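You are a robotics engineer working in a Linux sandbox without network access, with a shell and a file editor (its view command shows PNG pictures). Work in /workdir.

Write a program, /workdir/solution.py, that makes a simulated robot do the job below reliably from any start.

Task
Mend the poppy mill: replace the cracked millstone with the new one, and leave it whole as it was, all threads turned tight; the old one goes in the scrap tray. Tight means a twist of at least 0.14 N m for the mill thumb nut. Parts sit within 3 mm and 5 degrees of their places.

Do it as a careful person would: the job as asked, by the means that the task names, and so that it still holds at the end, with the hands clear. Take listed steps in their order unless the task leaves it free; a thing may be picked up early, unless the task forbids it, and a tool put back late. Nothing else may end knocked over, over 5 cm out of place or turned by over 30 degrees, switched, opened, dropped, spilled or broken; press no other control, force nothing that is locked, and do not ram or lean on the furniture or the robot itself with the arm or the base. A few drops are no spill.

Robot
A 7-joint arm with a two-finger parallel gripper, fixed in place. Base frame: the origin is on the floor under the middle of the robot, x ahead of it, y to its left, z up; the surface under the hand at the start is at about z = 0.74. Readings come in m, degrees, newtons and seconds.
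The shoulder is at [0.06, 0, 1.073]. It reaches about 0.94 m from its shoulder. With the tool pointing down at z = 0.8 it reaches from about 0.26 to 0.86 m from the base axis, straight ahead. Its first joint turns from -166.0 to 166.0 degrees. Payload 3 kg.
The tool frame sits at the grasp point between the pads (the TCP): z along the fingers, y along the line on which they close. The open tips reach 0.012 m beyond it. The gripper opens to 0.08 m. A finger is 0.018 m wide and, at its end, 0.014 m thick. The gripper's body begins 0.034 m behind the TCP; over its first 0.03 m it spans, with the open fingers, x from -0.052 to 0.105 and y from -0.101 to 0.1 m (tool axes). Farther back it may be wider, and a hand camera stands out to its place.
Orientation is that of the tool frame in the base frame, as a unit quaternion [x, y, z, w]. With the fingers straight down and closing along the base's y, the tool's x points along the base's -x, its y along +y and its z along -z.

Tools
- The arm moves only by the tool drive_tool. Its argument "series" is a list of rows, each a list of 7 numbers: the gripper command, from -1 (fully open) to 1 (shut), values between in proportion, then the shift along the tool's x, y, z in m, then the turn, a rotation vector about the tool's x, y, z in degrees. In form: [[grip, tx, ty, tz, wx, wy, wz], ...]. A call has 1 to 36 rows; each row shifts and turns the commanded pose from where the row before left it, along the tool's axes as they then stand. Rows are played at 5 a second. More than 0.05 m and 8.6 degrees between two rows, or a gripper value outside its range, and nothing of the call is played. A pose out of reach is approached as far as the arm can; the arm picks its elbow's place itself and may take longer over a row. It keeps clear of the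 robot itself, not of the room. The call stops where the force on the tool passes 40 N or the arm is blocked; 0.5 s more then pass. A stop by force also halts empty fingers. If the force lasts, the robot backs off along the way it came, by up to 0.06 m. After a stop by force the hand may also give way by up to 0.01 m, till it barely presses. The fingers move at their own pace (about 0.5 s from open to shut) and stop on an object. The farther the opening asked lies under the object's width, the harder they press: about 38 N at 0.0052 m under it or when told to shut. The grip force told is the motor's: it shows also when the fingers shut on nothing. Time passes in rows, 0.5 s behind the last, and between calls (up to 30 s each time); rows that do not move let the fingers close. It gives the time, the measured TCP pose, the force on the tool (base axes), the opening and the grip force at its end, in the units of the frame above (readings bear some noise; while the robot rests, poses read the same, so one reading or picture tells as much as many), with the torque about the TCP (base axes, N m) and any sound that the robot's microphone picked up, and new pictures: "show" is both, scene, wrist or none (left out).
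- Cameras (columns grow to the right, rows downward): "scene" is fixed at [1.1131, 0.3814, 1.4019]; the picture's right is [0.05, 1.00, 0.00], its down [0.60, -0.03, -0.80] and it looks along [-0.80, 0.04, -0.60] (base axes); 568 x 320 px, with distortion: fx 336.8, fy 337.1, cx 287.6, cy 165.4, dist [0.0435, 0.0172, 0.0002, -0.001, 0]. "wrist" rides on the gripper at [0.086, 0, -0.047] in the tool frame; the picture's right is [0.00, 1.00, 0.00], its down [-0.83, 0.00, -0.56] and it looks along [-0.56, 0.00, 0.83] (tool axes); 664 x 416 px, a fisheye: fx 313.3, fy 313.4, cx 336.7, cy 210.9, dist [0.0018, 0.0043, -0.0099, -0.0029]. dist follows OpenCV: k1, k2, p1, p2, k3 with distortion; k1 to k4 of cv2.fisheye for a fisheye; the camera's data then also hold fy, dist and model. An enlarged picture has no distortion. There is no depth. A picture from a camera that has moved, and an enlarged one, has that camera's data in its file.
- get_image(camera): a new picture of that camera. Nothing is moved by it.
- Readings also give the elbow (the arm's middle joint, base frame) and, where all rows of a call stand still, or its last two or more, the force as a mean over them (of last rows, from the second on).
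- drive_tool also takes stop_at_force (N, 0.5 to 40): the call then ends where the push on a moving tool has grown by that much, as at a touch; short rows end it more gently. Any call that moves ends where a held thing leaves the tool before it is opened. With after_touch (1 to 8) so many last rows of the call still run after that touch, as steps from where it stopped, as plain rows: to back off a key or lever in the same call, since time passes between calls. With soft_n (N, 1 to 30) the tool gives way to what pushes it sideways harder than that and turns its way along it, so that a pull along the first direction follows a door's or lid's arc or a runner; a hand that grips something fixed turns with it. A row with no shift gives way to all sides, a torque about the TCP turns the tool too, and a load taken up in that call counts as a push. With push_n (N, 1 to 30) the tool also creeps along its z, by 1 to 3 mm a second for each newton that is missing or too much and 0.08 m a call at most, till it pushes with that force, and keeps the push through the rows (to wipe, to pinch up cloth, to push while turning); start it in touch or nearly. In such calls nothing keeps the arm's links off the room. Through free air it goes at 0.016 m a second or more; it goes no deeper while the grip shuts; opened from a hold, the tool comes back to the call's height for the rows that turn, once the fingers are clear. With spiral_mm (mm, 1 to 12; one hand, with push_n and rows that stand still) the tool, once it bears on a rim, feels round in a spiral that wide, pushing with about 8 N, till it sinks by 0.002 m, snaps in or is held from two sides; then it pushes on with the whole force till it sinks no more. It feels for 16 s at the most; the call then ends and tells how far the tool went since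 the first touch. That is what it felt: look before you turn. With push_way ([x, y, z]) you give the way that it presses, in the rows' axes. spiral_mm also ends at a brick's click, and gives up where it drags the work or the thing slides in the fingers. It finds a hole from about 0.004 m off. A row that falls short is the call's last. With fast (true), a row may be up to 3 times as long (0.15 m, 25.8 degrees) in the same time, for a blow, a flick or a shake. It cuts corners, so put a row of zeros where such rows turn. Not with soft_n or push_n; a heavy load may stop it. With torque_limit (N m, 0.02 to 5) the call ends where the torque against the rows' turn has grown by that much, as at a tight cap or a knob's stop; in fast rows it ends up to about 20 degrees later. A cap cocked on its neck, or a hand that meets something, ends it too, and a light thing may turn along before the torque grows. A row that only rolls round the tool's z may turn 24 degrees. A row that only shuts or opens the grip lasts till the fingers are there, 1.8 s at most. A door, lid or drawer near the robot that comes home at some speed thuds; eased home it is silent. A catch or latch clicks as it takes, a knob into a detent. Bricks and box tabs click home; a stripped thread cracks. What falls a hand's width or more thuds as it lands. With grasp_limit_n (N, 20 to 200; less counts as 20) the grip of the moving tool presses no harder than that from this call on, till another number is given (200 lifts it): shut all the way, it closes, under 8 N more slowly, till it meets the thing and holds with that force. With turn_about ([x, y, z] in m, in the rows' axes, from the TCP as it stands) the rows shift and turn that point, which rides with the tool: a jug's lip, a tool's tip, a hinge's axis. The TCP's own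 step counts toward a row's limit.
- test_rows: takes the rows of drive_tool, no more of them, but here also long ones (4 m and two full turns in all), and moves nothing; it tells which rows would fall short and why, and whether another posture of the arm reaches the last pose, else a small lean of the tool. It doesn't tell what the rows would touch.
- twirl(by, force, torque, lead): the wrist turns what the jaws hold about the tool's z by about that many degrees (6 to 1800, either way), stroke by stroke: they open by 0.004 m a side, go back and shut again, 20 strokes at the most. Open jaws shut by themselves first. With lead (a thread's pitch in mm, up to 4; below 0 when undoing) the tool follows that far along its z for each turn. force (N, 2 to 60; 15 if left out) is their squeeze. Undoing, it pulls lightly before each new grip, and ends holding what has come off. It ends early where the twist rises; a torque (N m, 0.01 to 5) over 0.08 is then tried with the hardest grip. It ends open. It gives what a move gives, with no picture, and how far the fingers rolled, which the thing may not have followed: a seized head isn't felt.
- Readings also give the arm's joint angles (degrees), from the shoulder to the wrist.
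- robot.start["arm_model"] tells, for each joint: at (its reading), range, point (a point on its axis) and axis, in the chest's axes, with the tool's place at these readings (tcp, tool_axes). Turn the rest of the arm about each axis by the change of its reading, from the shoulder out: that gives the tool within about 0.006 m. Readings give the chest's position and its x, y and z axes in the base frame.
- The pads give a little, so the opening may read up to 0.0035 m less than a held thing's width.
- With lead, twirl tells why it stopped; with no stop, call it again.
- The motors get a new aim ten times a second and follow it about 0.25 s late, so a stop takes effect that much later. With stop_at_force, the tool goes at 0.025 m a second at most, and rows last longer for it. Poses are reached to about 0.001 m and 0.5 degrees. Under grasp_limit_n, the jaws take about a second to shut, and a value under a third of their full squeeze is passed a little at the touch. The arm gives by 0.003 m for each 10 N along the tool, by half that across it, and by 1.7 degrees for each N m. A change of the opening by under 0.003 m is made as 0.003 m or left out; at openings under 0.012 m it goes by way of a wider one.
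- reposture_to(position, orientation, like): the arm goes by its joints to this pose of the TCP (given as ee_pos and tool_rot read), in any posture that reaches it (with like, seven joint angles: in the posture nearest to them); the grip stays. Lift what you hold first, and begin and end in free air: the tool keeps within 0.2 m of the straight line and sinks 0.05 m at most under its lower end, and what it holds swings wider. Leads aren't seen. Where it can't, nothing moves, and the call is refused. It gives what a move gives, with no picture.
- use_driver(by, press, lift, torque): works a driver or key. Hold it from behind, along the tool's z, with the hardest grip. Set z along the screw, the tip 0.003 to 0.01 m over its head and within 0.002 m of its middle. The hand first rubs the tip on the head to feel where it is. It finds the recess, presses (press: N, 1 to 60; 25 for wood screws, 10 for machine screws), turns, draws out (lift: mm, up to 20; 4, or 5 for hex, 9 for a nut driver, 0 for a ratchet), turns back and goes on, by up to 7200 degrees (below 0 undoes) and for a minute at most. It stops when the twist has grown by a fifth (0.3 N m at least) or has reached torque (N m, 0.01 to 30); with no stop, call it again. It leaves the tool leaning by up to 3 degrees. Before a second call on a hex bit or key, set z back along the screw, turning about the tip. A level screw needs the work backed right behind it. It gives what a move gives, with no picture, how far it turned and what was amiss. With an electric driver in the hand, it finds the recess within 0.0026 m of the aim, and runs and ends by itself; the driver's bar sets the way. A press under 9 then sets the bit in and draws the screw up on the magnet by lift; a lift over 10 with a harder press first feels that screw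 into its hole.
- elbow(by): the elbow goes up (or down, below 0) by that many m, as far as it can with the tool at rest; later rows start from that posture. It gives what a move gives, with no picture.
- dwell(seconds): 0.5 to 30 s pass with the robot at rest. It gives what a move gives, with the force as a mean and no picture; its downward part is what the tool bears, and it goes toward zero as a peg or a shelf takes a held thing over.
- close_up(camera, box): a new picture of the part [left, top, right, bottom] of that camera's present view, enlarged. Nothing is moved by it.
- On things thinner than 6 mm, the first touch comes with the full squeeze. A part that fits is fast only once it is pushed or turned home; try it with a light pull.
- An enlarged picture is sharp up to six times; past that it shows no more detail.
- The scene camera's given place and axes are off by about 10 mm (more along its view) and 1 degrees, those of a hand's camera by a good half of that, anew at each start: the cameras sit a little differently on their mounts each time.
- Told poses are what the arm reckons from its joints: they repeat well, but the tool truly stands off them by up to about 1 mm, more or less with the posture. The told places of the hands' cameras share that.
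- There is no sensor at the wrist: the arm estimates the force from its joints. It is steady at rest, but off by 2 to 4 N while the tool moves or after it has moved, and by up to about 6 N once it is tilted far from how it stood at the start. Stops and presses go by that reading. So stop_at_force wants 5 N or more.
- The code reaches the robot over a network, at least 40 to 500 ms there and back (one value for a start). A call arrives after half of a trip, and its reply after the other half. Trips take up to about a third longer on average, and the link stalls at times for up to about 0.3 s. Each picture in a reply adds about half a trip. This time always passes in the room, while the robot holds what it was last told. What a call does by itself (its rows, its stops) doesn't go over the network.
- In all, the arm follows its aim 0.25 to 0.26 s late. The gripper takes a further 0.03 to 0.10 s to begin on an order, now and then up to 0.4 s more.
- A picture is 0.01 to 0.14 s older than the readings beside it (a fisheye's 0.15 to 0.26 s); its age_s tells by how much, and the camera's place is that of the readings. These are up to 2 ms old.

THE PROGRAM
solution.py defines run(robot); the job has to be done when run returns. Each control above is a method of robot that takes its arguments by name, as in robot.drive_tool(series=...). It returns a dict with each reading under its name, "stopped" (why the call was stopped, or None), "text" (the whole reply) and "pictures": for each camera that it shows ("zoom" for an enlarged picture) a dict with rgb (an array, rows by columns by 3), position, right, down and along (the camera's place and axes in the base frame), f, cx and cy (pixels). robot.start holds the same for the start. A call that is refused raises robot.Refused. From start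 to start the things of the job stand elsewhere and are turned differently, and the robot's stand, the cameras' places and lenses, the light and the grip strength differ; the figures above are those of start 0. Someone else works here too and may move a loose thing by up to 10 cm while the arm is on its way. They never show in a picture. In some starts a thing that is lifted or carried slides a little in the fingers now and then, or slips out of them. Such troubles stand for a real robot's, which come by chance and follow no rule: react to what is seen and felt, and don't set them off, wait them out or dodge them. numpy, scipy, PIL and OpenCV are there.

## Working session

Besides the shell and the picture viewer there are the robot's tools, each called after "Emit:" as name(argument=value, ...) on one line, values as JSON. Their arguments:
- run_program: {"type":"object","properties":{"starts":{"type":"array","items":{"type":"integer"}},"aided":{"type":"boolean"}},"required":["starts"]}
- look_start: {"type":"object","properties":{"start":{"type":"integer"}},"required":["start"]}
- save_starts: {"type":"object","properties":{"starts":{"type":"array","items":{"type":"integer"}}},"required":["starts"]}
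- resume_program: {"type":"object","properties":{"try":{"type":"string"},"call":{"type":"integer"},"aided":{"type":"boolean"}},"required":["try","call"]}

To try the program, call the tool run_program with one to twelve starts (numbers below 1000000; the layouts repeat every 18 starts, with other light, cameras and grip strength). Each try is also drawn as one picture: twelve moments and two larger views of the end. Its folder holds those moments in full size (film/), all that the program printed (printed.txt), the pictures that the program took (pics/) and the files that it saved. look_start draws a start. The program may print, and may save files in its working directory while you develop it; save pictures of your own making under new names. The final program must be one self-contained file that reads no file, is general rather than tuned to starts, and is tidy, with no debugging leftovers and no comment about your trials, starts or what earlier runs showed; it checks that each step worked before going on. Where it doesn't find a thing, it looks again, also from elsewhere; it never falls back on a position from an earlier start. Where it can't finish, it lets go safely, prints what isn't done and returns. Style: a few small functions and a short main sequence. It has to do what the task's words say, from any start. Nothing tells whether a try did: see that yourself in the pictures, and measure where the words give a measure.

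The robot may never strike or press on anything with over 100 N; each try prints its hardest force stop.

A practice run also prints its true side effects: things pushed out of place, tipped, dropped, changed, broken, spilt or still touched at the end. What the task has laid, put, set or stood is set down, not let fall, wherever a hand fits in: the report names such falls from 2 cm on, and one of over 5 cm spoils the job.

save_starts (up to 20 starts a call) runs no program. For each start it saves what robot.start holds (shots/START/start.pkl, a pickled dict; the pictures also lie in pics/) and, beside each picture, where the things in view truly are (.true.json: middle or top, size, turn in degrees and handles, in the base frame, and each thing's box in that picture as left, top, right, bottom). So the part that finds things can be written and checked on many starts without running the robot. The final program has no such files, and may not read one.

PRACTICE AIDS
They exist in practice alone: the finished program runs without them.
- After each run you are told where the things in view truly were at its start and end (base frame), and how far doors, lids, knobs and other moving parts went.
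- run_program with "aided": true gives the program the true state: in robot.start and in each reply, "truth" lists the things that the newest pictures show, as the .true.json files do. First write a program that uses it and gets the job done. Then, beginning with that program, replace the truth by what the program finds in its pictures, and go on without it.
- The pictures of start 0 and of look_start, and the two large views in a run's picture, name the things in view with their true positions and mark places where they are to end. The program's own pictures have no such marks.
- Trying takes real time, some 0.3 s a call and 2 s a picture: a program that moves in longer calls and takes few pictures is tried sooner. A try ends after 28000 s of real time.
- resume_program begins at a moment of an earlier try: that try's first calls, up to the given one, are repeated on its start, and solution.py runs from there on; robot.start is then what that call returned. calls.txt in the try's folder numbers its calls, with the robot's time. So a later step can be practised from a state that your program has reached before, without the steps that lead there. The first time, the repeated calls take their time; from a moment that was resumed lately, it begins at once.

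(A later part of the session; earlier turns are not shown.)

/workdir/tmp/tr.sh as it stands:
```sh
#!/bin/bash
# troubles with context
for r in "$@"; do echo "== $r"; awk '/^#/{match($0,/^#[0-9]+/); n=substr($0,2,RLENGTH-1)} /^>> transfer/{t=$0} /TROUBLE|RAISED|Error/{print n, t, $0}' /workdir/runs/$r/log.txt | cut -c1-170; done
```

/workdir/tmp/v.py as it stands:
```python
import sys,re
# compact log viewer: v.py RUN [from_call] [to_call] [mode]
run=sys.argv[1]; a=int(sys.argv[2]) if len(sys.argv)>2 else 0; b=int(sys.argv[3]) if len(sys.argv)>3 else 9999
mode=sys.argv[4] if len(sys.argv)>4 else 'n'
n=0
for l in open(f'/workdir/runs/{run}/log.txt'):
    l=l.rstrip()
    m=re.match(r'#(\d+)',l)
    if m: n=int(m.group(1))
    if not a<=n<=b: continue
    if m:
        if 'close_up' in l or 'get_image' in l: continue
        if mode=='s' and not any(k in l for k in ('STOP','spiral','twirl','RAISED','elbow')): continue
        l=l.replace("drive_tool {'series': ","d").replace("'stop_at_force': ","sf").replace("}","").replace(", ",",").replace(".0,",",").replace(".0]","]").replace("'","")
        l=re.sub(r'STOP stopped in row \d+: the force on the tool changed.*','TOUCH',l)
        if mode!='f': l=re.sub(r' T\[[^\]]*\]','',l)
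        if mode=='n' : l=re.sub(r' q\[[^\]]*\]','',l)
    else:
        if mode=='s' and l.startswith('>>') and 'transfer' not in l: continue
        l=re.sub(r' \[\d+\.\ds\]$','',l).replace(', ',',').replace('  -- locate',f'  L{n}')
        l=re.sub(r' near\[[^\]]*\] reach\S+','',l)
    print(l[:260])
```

Emit:
run_program(starts=[12,13], aided=true)

```text
start 12: the program ran to its end; ended at 744 s after 357 calls; force stops 0; side effects: qn cup on the floor; picture: runs/014_start12/film.png
truly, at the start (base frame, m): poppy mill middle [0.333, 0.692, 0.82], turned 1.0 degrees; new millstone middle [0.141, 0.567, 0.765], turned -16.0 degrees; brass seed cup middle [0.333, 0.692, 0.853], turned 1.0 degrees; mill crank middle [0.363, 0.704, 0.889], turned 21.0 degrees; mill thumb nut middle [0.333, 0.692, 0.893], turned 1.0 degrees; cracked millstone middle [0.333, 0.692, 0.815], turned 1.0 degrees; scrap top [0.605, 0.659, 0.744], turned 9.0 degrees; small wooden tray middle [0.141, 0.567, 0.746], turned -16.0 degrees
truly, at the end (base frame, m): poppy mill middle [0.333, 0.692, 0.82], turned 1.0 degrees; new millstone middle [0.332, 0.693, 0.815], turned -16.0 degrees; mill crank middle [-0.033, 0.548, 0.76], turned 83.0 degrees; mill thumb nut middle [0.275, 0.503, 0.748], turned -146.0 degrees; cracked millstone middle [0.608, 0.661, 0.765], turned -37.0 degrees; scrap top [0.605, 0.659, 0.744], turned 9.0 degrees
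Trouble: the seed cup slipped out of the fingers.
Trouble: the seed cup slipped out of the fingers.
Trouble: the seed cup is not found.
Trouble: the seed cup is not found.
Trouble: the seed cup is not found.
Trouble: the seed cup is not found.
Not done: put on the seed cup; put on the crank; screw on the thumb nut; tighten the thumb nut.

start 13: the program ran to its end; ended at 869 s after 285 calls; force stops 0; side effects: none; picture: runs/014_start13/film.png
truly, at the start (base frame, m): poppy mill middle [0.29, 0.494, 0.82], turned -30.0 degrees; new millstone middle [0.07, 0.399, 0.765], turned 28.0 degrees; brass seed cup middle [0.29, 0.494, 0.853], turned -30.0 degrees; mill crank middle [0.322, 0.488, 0.889], turned -10.0 degrees; mill thumb nut middle [0.29, 0.494, 0.893], turned -30.0 degrees; cracked millstone middle [0.29, 0.494, 0.815], turned -30.0 degrees; scrap top [0.587, 0.46, 0.744], turned -12.0 degrees; scrap tray middle [0.587, 0.46, 0.751], turned -12.0 degrees
truly, at the end (base frame, m): poppy mill middle [0.289, 0.494, 0.82], turned -30.0 degrees; new millstone middle [0.289, 0.493, 0.815], turned 28.0 degrees; brass seed cup middle [0.289, 0.494, 0.853], turned 29.0 degrees; mill crank middle [0.321, 0.488, 0.889], turned -12.0 degrees; mill thumb nut middle [0.289, 0.494, 0.893], turned -141.0 degrees; cracked millstone middle [0.59, 0.463, 0.765], turned -30.0 degrees; scrap top [0.587, 0.46, 0.744], turned -12.0 degrees; poppy mill leaflet middle [0.343, 0.782, 0.873], turned -1.0 degrees; small wooden tray middle [0.07, 0.399, 0.746], turned 28.0 degrees; scrap tray middle [0.587, 0.46, 0.751], turned -12.0 degrees
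truly, parts that move: sliding patio door slides from 0 (shut) to 950 (open) mm: 950 at the start, 950 to 950 on the way, 950 at the end
The mill is mended.
```

```bash
cd /workdir; tmp/tr.sh 014_start12 014_start13; grep -n "truth" runs/014_start12/log.txt | cut -c1-200; python tmp/v.py 014_start12 160 235 n | cut -c1-200
```

```text
== 014_start12
99 >> transfer 0 seed cup table   !! TROUBLE ('the seed cup slipped out of the fingers',)
206 >> transfer 0 seed cup mill   !! TROUBLE ('the seed cup slipped out of the fingers',)
244 >> transfer 1 seed cup mill   !! TROUBLE ('the seed cup is not found',)
281 >> transfer 2 seed cup mill   !! TROUBLE ('the seed cup is not found',)
319 >> transfer 3 seed cup mill   !! TROUBLE ('the seed cup is not found',)
356 >> transfer 4 seed cup mill   !! TROUBLE ('the seed cup is not found',)
== 014_start13
151:     truth {'name': 'brass seed cup', 'centre': [0.333, 0.693, 0.853], 'yaw': -1.0, 'tilt': 0, 'foot_top_z': [0.836, 0.87]}
317:     truth {'name': 'brass seed cup', 'centre': [0.22, 0.309, 0.138], 'yaw': 58.0, 'tilt': 35, 'foot_top_z': [0.103, 0.174]}
#160 t468.9 d3 p[0.6082,0.6612,0.8378] h104.2 l47.3 gap0.0414 F[-0.7,-1.2,-1.6]
#161 t470.2 d3 p[0.6085,0.6612,0.8374] h104.3 l47.4 gap0.0414 F[-0.9,-0.7,-3.3]
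#162 t474.4 d19,sf6 p[0.6083,0.662,0.7832] h104.3 l47.7 gap0.0414 F[-1.5,-2,-1.4] TOUCH
>> let_go cracked millstone
#163 t475.8 d2 p[0.6083,0.662,0.7832] h104.3 l47.7 gap0.0634 F[-1.5,-1.7,2.5]
#164 t479.9 d17,sf15 p[0.6083,0.6622,0.8434] h104.3 l47.7 gap0.0634 F[-0.7,-1.6,1.7]
  L165 n3 r0.0439 -> [0.6082,0.6617,0.7434] ax[0.0,0.0] share 0.86
  -- find_scrap_tray [0.6046,0.6647,0.744]
>> transfer 0 new millstone mill
>> pick new millstone mill
>> rest
#167 t482.9 d6 p[0.6081,0.6622,0.9704] h104.2 l47.4 gap0.0634 F[-0.4,-1.8,1.9]
#168 t486.1 d12 p[0.279,0.5582,1.0193] h164.0 l0.0 gap0.0634 F[1,-1.3,0.9]
#169 t487.2 elbow {by: 0.2 p[0.279,0.5582,1.0195] h164.0 l0.0 gap0.0634 F[1,-1.3,0.8]
>> hover_over new millstone mill
#170 t490.3 d9 p[0.1402,0.5641,0.9707] h168.1 l50.0 gap0.0634 F[2.5,-2.1,2.1]
#171 t492.3 d6 p[0.1407,0.5634,0.8422] h168.1 l49.8 gap0.0634 F[1.2,-1.8,0.1]
  L172 n3 r0.0439 -> [0.1403,0.567,0.7433] ax[0.1,-0.0] share 0.89
#173 t494.2 d3 p[0.1402,0.567,0.8422] h168.0 l50.4 gap0.0634 F[1.2,-0.4,1.8]
#174 t498.4 d17,sf10 p[0.1406,0.5674,0.7822] h168.1 l49.9 gap0.0634 F[1.4,-1.3,1.2]
#175 t499.8 d3 p[0.1405,0.5673,0.7822] h168.1 l49.9 gap0.0634 F[1.4,-1.4,1.2]
#176 t501.1 d3 p[0.1405,0.5671,0.7822] h167.5 l49.8 gap0.0634 F[0.3,-1.2,0.9]
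#177 t502.5 d2 p[0.1402,0.5666,0.782] h167.6 l49.8 gap0.0418 F[0.5,0.4,0.3]
#178 t505.2 d10 p[0.1416,0.5662,0.9604] h167.6 l50.0 gap0.0418 F[1,0.3,-2.5]
>> put_on new millstone
>> carry new millstone mill
#179 t508.3 d11 p[0.3622,0.5572,0.959] h167.8 l50.1 gap0.0418 F[1.5,-1,-2.4]
  L180 n3 r0.0688 -> [0.3321,0.6928,0.7399] ax[0.1,-0.0] share 0.76
#181 t511.3 d8 p[0.3328,0.694,0.9614] h167.6 l50.1 gap0.0418 F[0.8,-0.4,-3.1]
>> see_held new millstone
  L182 n3 r0.0439 -> [0.3328,0.6938,0.9219] ax[0.7,-0.0] share 0.68
#183 t513.7 d4 p[0.3319,0.6931,0.9432] h167.4 l49.5 gap0.0418 F[1.6,-1,-3.2]
#184 t520.5 d31,sf8 p[0.3316,0.693,0.8321] h167.5 l49.4 gap0.0417 F[2,-2.9,-1] TOUCH
>> let_go new millstone
#185 t521.9 d2 p[0.3316,0.6931,0.8321] h167.5 l49.4 gap0.0627 F[0.4,-1.2,1.3]
#186 t529.6 d35,sf15 p[0.3319,0.6931,0.9578] h167.5 l49.4 gap0.0627 F[1.2,-0.3,0.4]
  L187 n3 r0.0688 -> [0.3321,0.6934,0.7397] ax[0.0,-0.0] share 0.92
  L188 n2 r0.0439 -> [0.3317,0.6936,0.7936] ax[0.4,-0.1] share 1.00
>> transfer 0 seed cup mill
>> pick seed cup mill
>> rest
#189 t532.3 d3 p[0.3316,0.6932,0.9702] h167.5 l49.4 gap0.0627 F[1.4,-0.5,0.2]
#190 t534.9 d9 p[0.2793,0.5583,1.0196] h167.3 l0.2 gap0.0627 F[0.4,-1.2,1.1]
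>> hover_over seed cup mill
#191 t536.7 d2 p[0.2794,0.5584,1.0196] h167.3 l0.2 gap0.0747 F[0.4,-1.1,1.1]
#192 t539.3 d9 p[0.4184,0.5077,0.9697] h168.4 l49.9 gap0.0747 F[0.9,-0.7,2]
#193 t541.4 d6 p[0.4183,0.5069,0.8294] h168.0 l49.8 gap0.0747 F[1.6,-1.4,1.4]
  L194 n5 r0.0268 -> [0.4177,0.5076,0.74] ax[0.0,-0.0] share 1.00
#195 t543.4 d3 p[0.4177,0.5083,0.8295] h167.9 l50.2 gap0.0747 F[1.6,-1.5,1.9]
#196 t544.8 d3 p[0.4171,0.5074,0.8293] h167.9 l50.2 gap0.0747 F[1.2,-0.2,2]
#197 t546.2 d3 p[0.417,0.5075,0.8294] h168.0 l49.9 gap0.0747 F[0.3,-1.2,0.7]
#198 t547.6 d3 p[0.4179,0.5071,0.8296] h167.9 l49.8 gap0.0747 F[0.5,0.4,1.5]
#199 t552.0 d18,sf10 p[0.4173,0.5081,0.7688] h168.0 l50.1 gap0.0747 F[2.6,-0.1,1.9]
#200 t553.4 d3 p[0.418,0.5068,0.769] h168.0 l50.1 gap0.0747 F[2.1,-0.2,1]
#201 t554.7 d3 p[0.4175,0.508,0.7689] h168.0 l50.1 gap0.0747 F[2.6,-0.6,0.4]
#202 t556.1 d3 p[0.4175,0.508,0.769] h168.0 l50.1 gap0.0747 F[2.6,-0.6,0.4]
#203 t557.4 d3 p[0.4182,0.5069,0.7685] h168.0 l49.8 gap0.0747 F[1.2,-1.5,0.6]
#204 t559.2 d2 p[0.4181,0.507,0.7686] h168.0 l49.9 gap0.0525 F[1.7,-1.3,0.9]
#205 t562.0 d10 p[0.4174,0.5078,0.9507] h168.0 l49.9 gap0.0525 F[-0.1,-0.9,-1.2]
>> put_on seed cup
>> carry seed cup mill
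#206 t563.4 d5 p[0.3637,0.5559,0.95] h168.0 l49.8 gap0.0 F[2.1,-0.4,2] STOP stopped in row 4: the held thing left the tool; the commanded pose is now the measured one
   TEXT finger_force: 22.9 | heard: thud | stopped in row 4: the held thing left the tool; the commanded pose is now the measured one
  !! TROUBLE ('the seed cup slipped out of the fingers',)
     truth {'name': 'brass seed cup','centre': [0.22,0.309,0.138],'yaw': 58.0,'tilt': 35,'foot_top_z': [0.103,0.174]}
>> transfer 1 seed cup mill
>> free_hand
#209 t565.6 d2 p[0.3637,0.5558,0.95] h168.1 l49.9 gap0.022 F[1.4,-0.2,2.8]
   TEXT mean force: [1.43,-0.16,2.75] | finger_force: 0.1 | heard: thud
#210 t568.0 d8,sf15 p[0.3636,0.5559,0.9702] h168.1 l49.9 gap0.022 F[0.6,-0.4,0.6]
>> search seed cup
>> rest [0.3637 0.5559 0.74  ] 25
#211 t570.0 d6 p[0.3472,0.5265,1.0199] h168.0 l24.9 gap0.022 F[1.5,0.5,1.4]
  L212 n5 r0.0268 -> [0.3751,0.5666,0.7424] ax[-0.0,0.0] share 0.04
  L214 n5 r0.0268 -> [0.4741,0.4435,0.7485] ax[0.8,1.9] share 0.09
  L215 n5 r0.0268 -> [0.5093,0.5603,0.7369] ax[0.8,1.3] share 0.07
  L216 n5 r0.0268 -> [0.5263,0.4282,0.7417] ax[0.8,-0.7] share 0.14
  L217 n5 r0.0268 -> [0.276,0.6287,0.7422] ax[-1.2,-3.6] share 0.07
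>> rest
#218 t578.1 d6 p[0.2786,0.5591,1.0203] h168.2 l0.0 gap0.022 F[1.2,-1.1,1.1]
  L219 n6 r0.0688 -> [0.3316,0.6929,0.7398] ax[-0.0,0.0] share 0.85
  L220 n4 r0.0268 -> [0.3313,0.6928,0.836] ax[0.7,0.1] share 0.11
  L221 n4 r0.0268 -> [0.3314,0.6919,0.8628] ax[-0.7,2.6] share 0.10
  L222 n4 r0.0268 -> [0.3286,0.6917,0.8751] ax[5.7,2.3] share 0.09
  L223 n4 r0.0268 -> [0.3318,0.6919,0.9005] ax[0.7,0.7] share 0.09
#224 t587.3 d16 p[0.0327,0.5997,1.2191] h-87.5 l15.3 gap0.022 F[2.5,-1.3,-1.1]
  L225 n5 r0.0268 -> [0.3721,0.5512,0.7445] ax[0.0,0.0] share 0.09
  L227 n5 r0.0268 -> [0.2735,0.5061,0.7402] ax[0.0,-4.9] share 0.12
  L228 n5 r0.0268 -> [0.429,0.8968,0.7421] ax[-4.8,-2.9] share 0.15
  L229 n5 r0.0268 -> [0.4504,0.913,0.7418] ax[-4.3,-4.7] share 0.22
  L230 n5 r0.0268 -> [0.5266,0.5927,0.7415] ax[3.8,3.0] share 0.18
#231 t596.0 d15 p[0.4874,0.4197,1.22] h-135.5 l14.8 gap0.022 F[0.3,-0.1,-0.1]
  L232 n5 r0.0268 -> [0.3747,0.5582,0.7397] ax[-0.0,0.0] share 0.06
  L234 n5 r0.0268 -> [0.4105,0.8984,0.7419] ax[0.3,-1.1] share 0.38
  L235 n5 r0.0268 -> [-0.0213,0.5101,0.7421] ax[2.4,-0.5] share 0.16
```

View /workdir/runs/014_start12/film.png

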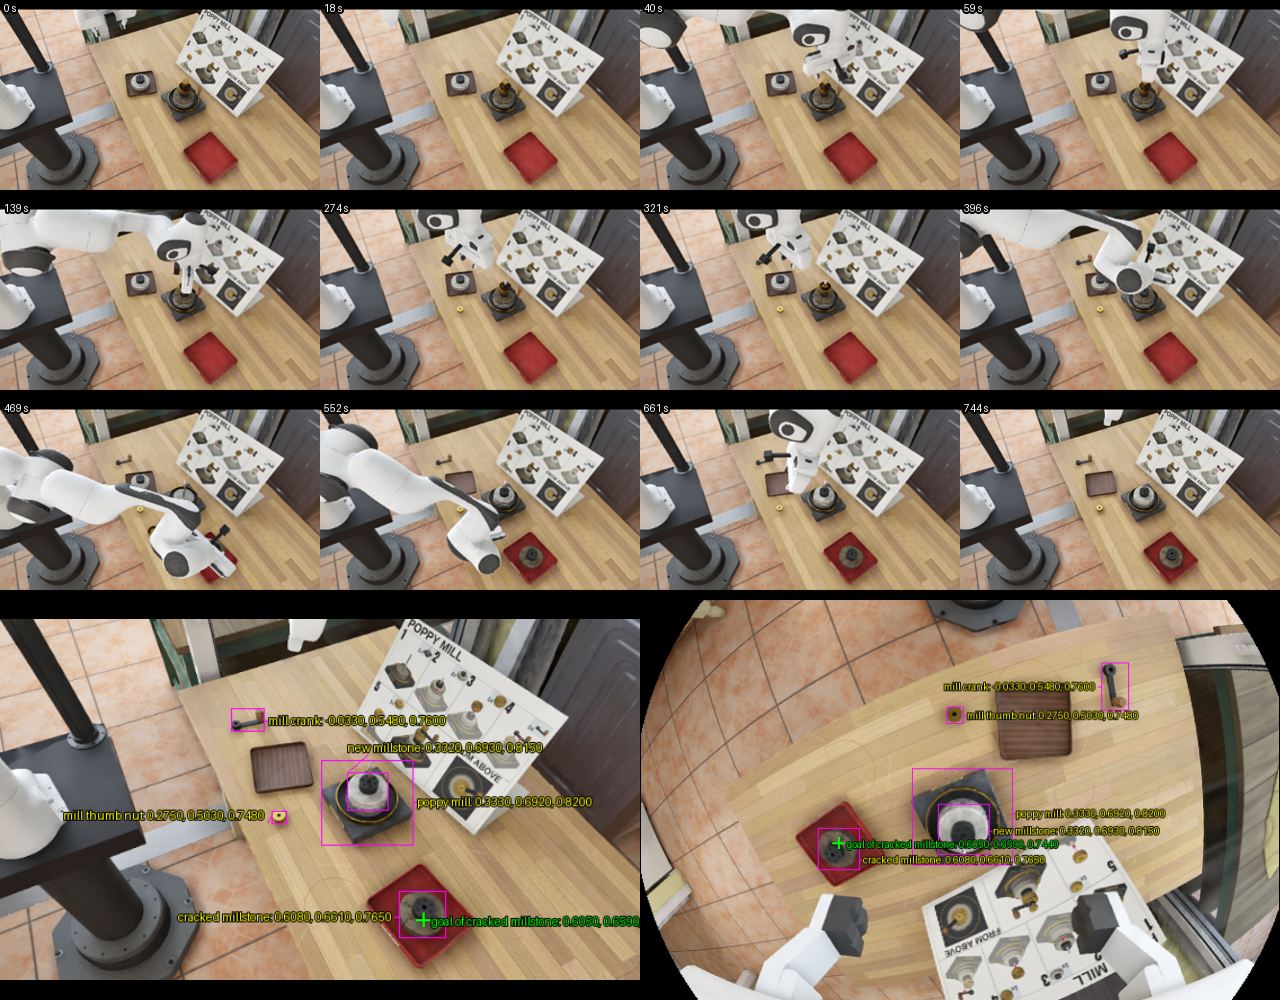

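```bash
cd /workdir && python tmp/v.py 014_start12 92 128 n | cut -c1-190; echo; head -c 1500 runs/014_start12/calls.txt; echo; sed -n '97,100p;204,207p' runs/014_start12/calls.txt | cut -c1-300; grep -h "finger_force" runs/01[014]*/log.txt | grep -v "finger_force: 0\.[0-9]" | cut -c1-120
```

```text
#92 t337.1 d3 p[0.3329,0.6935,0.9504] h155.8 l49.9 gap0.0749 F[0.3,-1.7,0]
#93 t342.7 d24,sf10 p[0.3317,0.6937,0.8657] h155.9 l50.4 gap0.0749 F[0.1,-0.8,0.5]
#94 t344.1 d3 p[0.3314,0.6936,0.8647] h156.5 l49.9 gap0.0749 F[0.3,-1.1,0.3]
#95 t345.4 d3 p[0.3326,0.6931,0.8651] h155.9 l49.9 gap0.0749 F[0.9,0.2,0.6]
#96 t346.8 d3 p[0.3316,0.6933,0.8661] h156.0 l49.9 gap0.0749 F[0.6,-1.3,1.2]
#97 t348.2 d3 p[0.3328,0.6937,0.8646] h156.0 l49.9 gap0.0749 F[0.1,-1.4,2]
#98 t349.6 d2 p[0.3323,0.6932,0.8645] h156.0 l49.9 gap0.0534 F[-0.9,-4.3,1.6]
#99 t354.7 d24,sf20 p[0.3328,0.6939,0.9514] h156.0 l49.9 gap0.0111 F[-0.2,-0.5,1] STOP stopped in row 23: the held thing left the tool; the commanded pose is now the measured one
  !! TROUBLE ('the seed cup slipped out of the fingers',)
     truth {'name': 'brass seed cup','centre': [0.333,0.693,0.853],'yaw': -1.0,'tilt': 0,'foot_top_z': [0.836,0.87]}
>> transfer 1 seed cup table
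>> free_hand
#102 t356.9 d2 p[0.3329,0.6939,0.951] h156.0 l49.9 gap0.033 F[0.3,-0.3,1.2]
#103 t359.1 d7,sf15 p[0.3328,0.6937,0.9702] h156.0 l49.9 gap0.033 F[0,-0.4,1.6]
>> search seed cup
>> rest [0.3328 0.6939 0.74  ] 25
#104 t361.1 d6 p[0.2793,0.5587,1.0197] h155.8 l25.2 gap0.033 F[1.2,-1.1,1.2]
#105 t362.2 elbow {by: 0.2 p[0.2797,0.5585,1.0193] h155.7 l25.3 gap0.033 F[0.2,-1.5,1.5]
  L107 n5 r0.0268 -> [0.4249,0.9076,0.7425] ax[3.0,-1.0] share 0.26
  L108 n5 r0.0268 -> [0.3946,0.425,0.7379] ax[1.0,0.1] share 0.07
  L109 n5 r0.0268 -> [0.4458,0.9349,0.7385] ax[-2.2,0.1] share 0.21
  L110 n5 r0.0268 -> [0.1795,0.5185,0.7463] ax[1.1,0.9] share 0.09
>> rest
#111 t368.7 d6 p[0.2787,0.559,1.0206] h156.0 l-0.5 gap0.033 F[1.1,0,0.9]
  L112 n6 r0.0688 -> [0.3316,0.6927,0.7399] ax[0.0,-0.0] share 0.66
  L113 n4 r0.0268 -> [0.3318,0.6929,0.8364] ax[0.1,-0.4] share 0.84
>> pick seed cup table
>> rest
>> hover_over seed cup table
#114 t372.7 d2 p[0.2788,0.559,1.0205] h156.0 l-0.5 gap0.0746 F[1.2,0,0.9]
#115 t375.3 d9 p[0.3314,0.6929,0.9702] h131.8 l50.1 gap0.0746 F[1,-2,3.1]
#116 t376.7 d3 p[0.3316,0.6923,0.9501] h131.9 l50.1 gap0.0746 F[-1.2,-0.6,2.1]
  L117 n6 r0.0688 -> [0.3325,0.6934,0.7396] ax[0.0,-0.1] share 0.78
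  L118 n4 r0.0268 -> [0.3327,0.6933,0.8361] ax[-0.1,-0.1] share 0.99
#119 t379.6 d3 p[0.3321,0.6934,0.9502] h132.4 l50.1 gap0.0746 F[-0.6,-1.8,2.6]
#120 t380.9 d3 p[0.3321,0.6934,0.9503] h132.0 l49.9 gap0.0746 F[0.1,-1.6,2.8]
#121 t382.3 d3 p[0.3335,0.6937,0.9499] h131.9 l50.1 gap0.0746 F[0.8,-1.1,2.5]
#122 t383.7 d3 p[0.3321,0.6933,0.9499] h131.9 l50.1 gap0.0746 F[0.6,-1.2,3.3]
#123 t389.2 d24,sf10 p[0.3324,0.6933,0.8644] h131.9 l50.1 gap0.0746 F[0,-1.4,4.3]
#124 t390.6 d2 p[0.3324,0.6932,0.8645] h132.0 l50.1 gap0.0524 F[-0.1,-1.7,4.3]
#125 t396.2 d24,sf20 p[0.3326,0.6931,0.9496] h132.0 l50.1 gap0.0524 F[-0.5,-1.5,1]
>> set_down seed cup table
>> carry seed cup table
#126 t399.3 d11 p[0.4166,0.5081,0.9506] h132.0 l50.1 gap0.0524 F[-0.5,-0.2,1.3]
#127 t401.6 d8 p[0.4185,0.507,0.8243] h131.9 l50.1 gap0.0524 F[0.2,-1.3,1.5]
>> see_held seed cup
  L128 n5 r0.0268 -> [0.4189,0.507,0.7951] ax[-0.1,-0.0] share 0.95

1 3.3 s drive_tool
2 3.5 s get_image
3 4.4 s close_up
4 5.4 s close_up
5 8.6 s drive_tool
6 8.8 s get_image
7 12.8 s drive_tool
8 13.1 s get_image
9 15.8 s drive_tool
10 16.1 s get_image
11 18.4 s drive_tool
12 18.7 s get_image
13 19.5 s close_up
14 23.6 s drive_tool
15 24.9 s dwell
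16 25.2 s close_up
17 28.8 s drive_tool
18 30.1 s dwell
19 30.5 s close_up
20 34.4 s drive_tool
21 35.7 s dwell
22 35.9 s close_up
23 39.7 s drive_tool
24 40.9 s dwell
25 41.2 s close_up
26 43.8 s drive_tool
27 45.0 s dwell
28 45.3 s close_up
29 52.7 s drive_tool
30 55.0 s drive_tool
31 59.4 s drive_tool
32 60.7 s drive_tool
33 61.0 s close_up
34 61.5 s close_up
35 65.2 s drive_tool
36 66.6 s drive_tool
37 68.0 s drive_tool
38 69.5 s drive_tool
39 70.9 s drive_tool
40 72.3 s drive_tool
41 139.2 s twirl
42 140.6 s elbow
43 212.8 s twirl
44 214.2 s elbow
45 244.6 s twirl
46 245.8 s drive_tool
47 248.2 s drive_tool
48 253.8 s drive_tool
49 256.2 s drive_tool
50 256.5 s close_up
51 258.3 s drive_tool
52 259.7 s drive_tool
53 263.6 s drive_tool
54 265.0 s drive_tool
55 269.4 s drive_tool
56 269.7 s close_up
57 271.9 s drive_tool
58 273.5 s drive_tool
59 274.6 s elbow
60 276.3 s drive_tool
61 279.3 s drive_tool
62 280.7 s drive_tool
63 281.0 s close_up
64 281.5 s close_up
65 282.4 s close_up
66 284.0 s drive_tool
67 287.8 s drive_tool
68 289.2 s drive_tool
69 290.6 s drive_tool
70 292.0 s drive_tool
71 295.8 s drive_tool
72 300.4 s drive_tool
73 302.7 s drive_tool
74 302.9 s close_up
75 304.8 s drive_to
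97 348.2 s drive_tool
98 349.6 s drive_tool
99 354.7 s drive_tool
100 355.0 s get_image
204 559.2 s drive_tool
205 562.0 s drive_tool
206 563.4 s drive_tool
207 563.6 s get_image
   TEXT finger_force: 20.8 | fingers rolled: -720.0 | strokes: 5 | stopped: it has come off its thread and is still held
   TEXT mean force: [-1.3, -3.6, 2.98] | finger_force: 40.8 | the tool went since the first touch: [0.0008, -0.002, -0.0
   TEXT finger_force: 19.7 | fingers rolled: -210.0 | strokes: 2 | stopped: it has come off its thread and is still held
   TEXT mean force: [-2.22, 1.82, 3.32] | finger_force: 40.7 | the tool went since the first touch: [-0.0011, -0.0001, -
   TEXT finger_force: 17.5 | fingers rolled: -540.0 | strokes: 4 | stopped: it has come off its thread and is still held
   TEXT finger_force: 18.4 | fingers rolled: -720.0 | strokes: 5 | stopped: it has come off its thread and is still held
   TEXT mean force: [1.8, 0.08, 8.19] | finger_force: 36.3 | the tool went since the first touch: [-0.0001, -0.0001, -0.
   TEXT finger_force: 20.9 | fingers rolled: -540.0 | strokes: 4 | stopped: it has come off its thread and is still held
   TEXT finger_force: 16.6 | fingers rolled: -540.0 | strokes: 4 | stopped: it has come off its thread and is still held
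   TEXT finger_force: 17.8 | fingers rolled: -540.0 | strokes: 4 | stopped: it has come off its thread and is still held
   TEXT finger_force: 17.6 | fingers rolled: -540.0 | strokes: 4 | stopped: it has come off its thread and is still held
   TEXT finger_force: 19.2 | fingers rolled: -390.0 | strokes: 3 | stopped: it has come off its thread and is still held
   TEXT finger_force: 22.9 | heard: thud | stopped in row 4: the held thing left the tool; the commanded pose is now the
   TEXT finger_force: 18.3 | fingers rolled: -530.0 | strokes: 4 | stopped: it has come off its thread and is still held
   TEXT mean force: [-1.23, 1.22, 1.88] | finger_force: 31.3 | the tool went since the first touch: [-0.0011, -0.0006, 0
```

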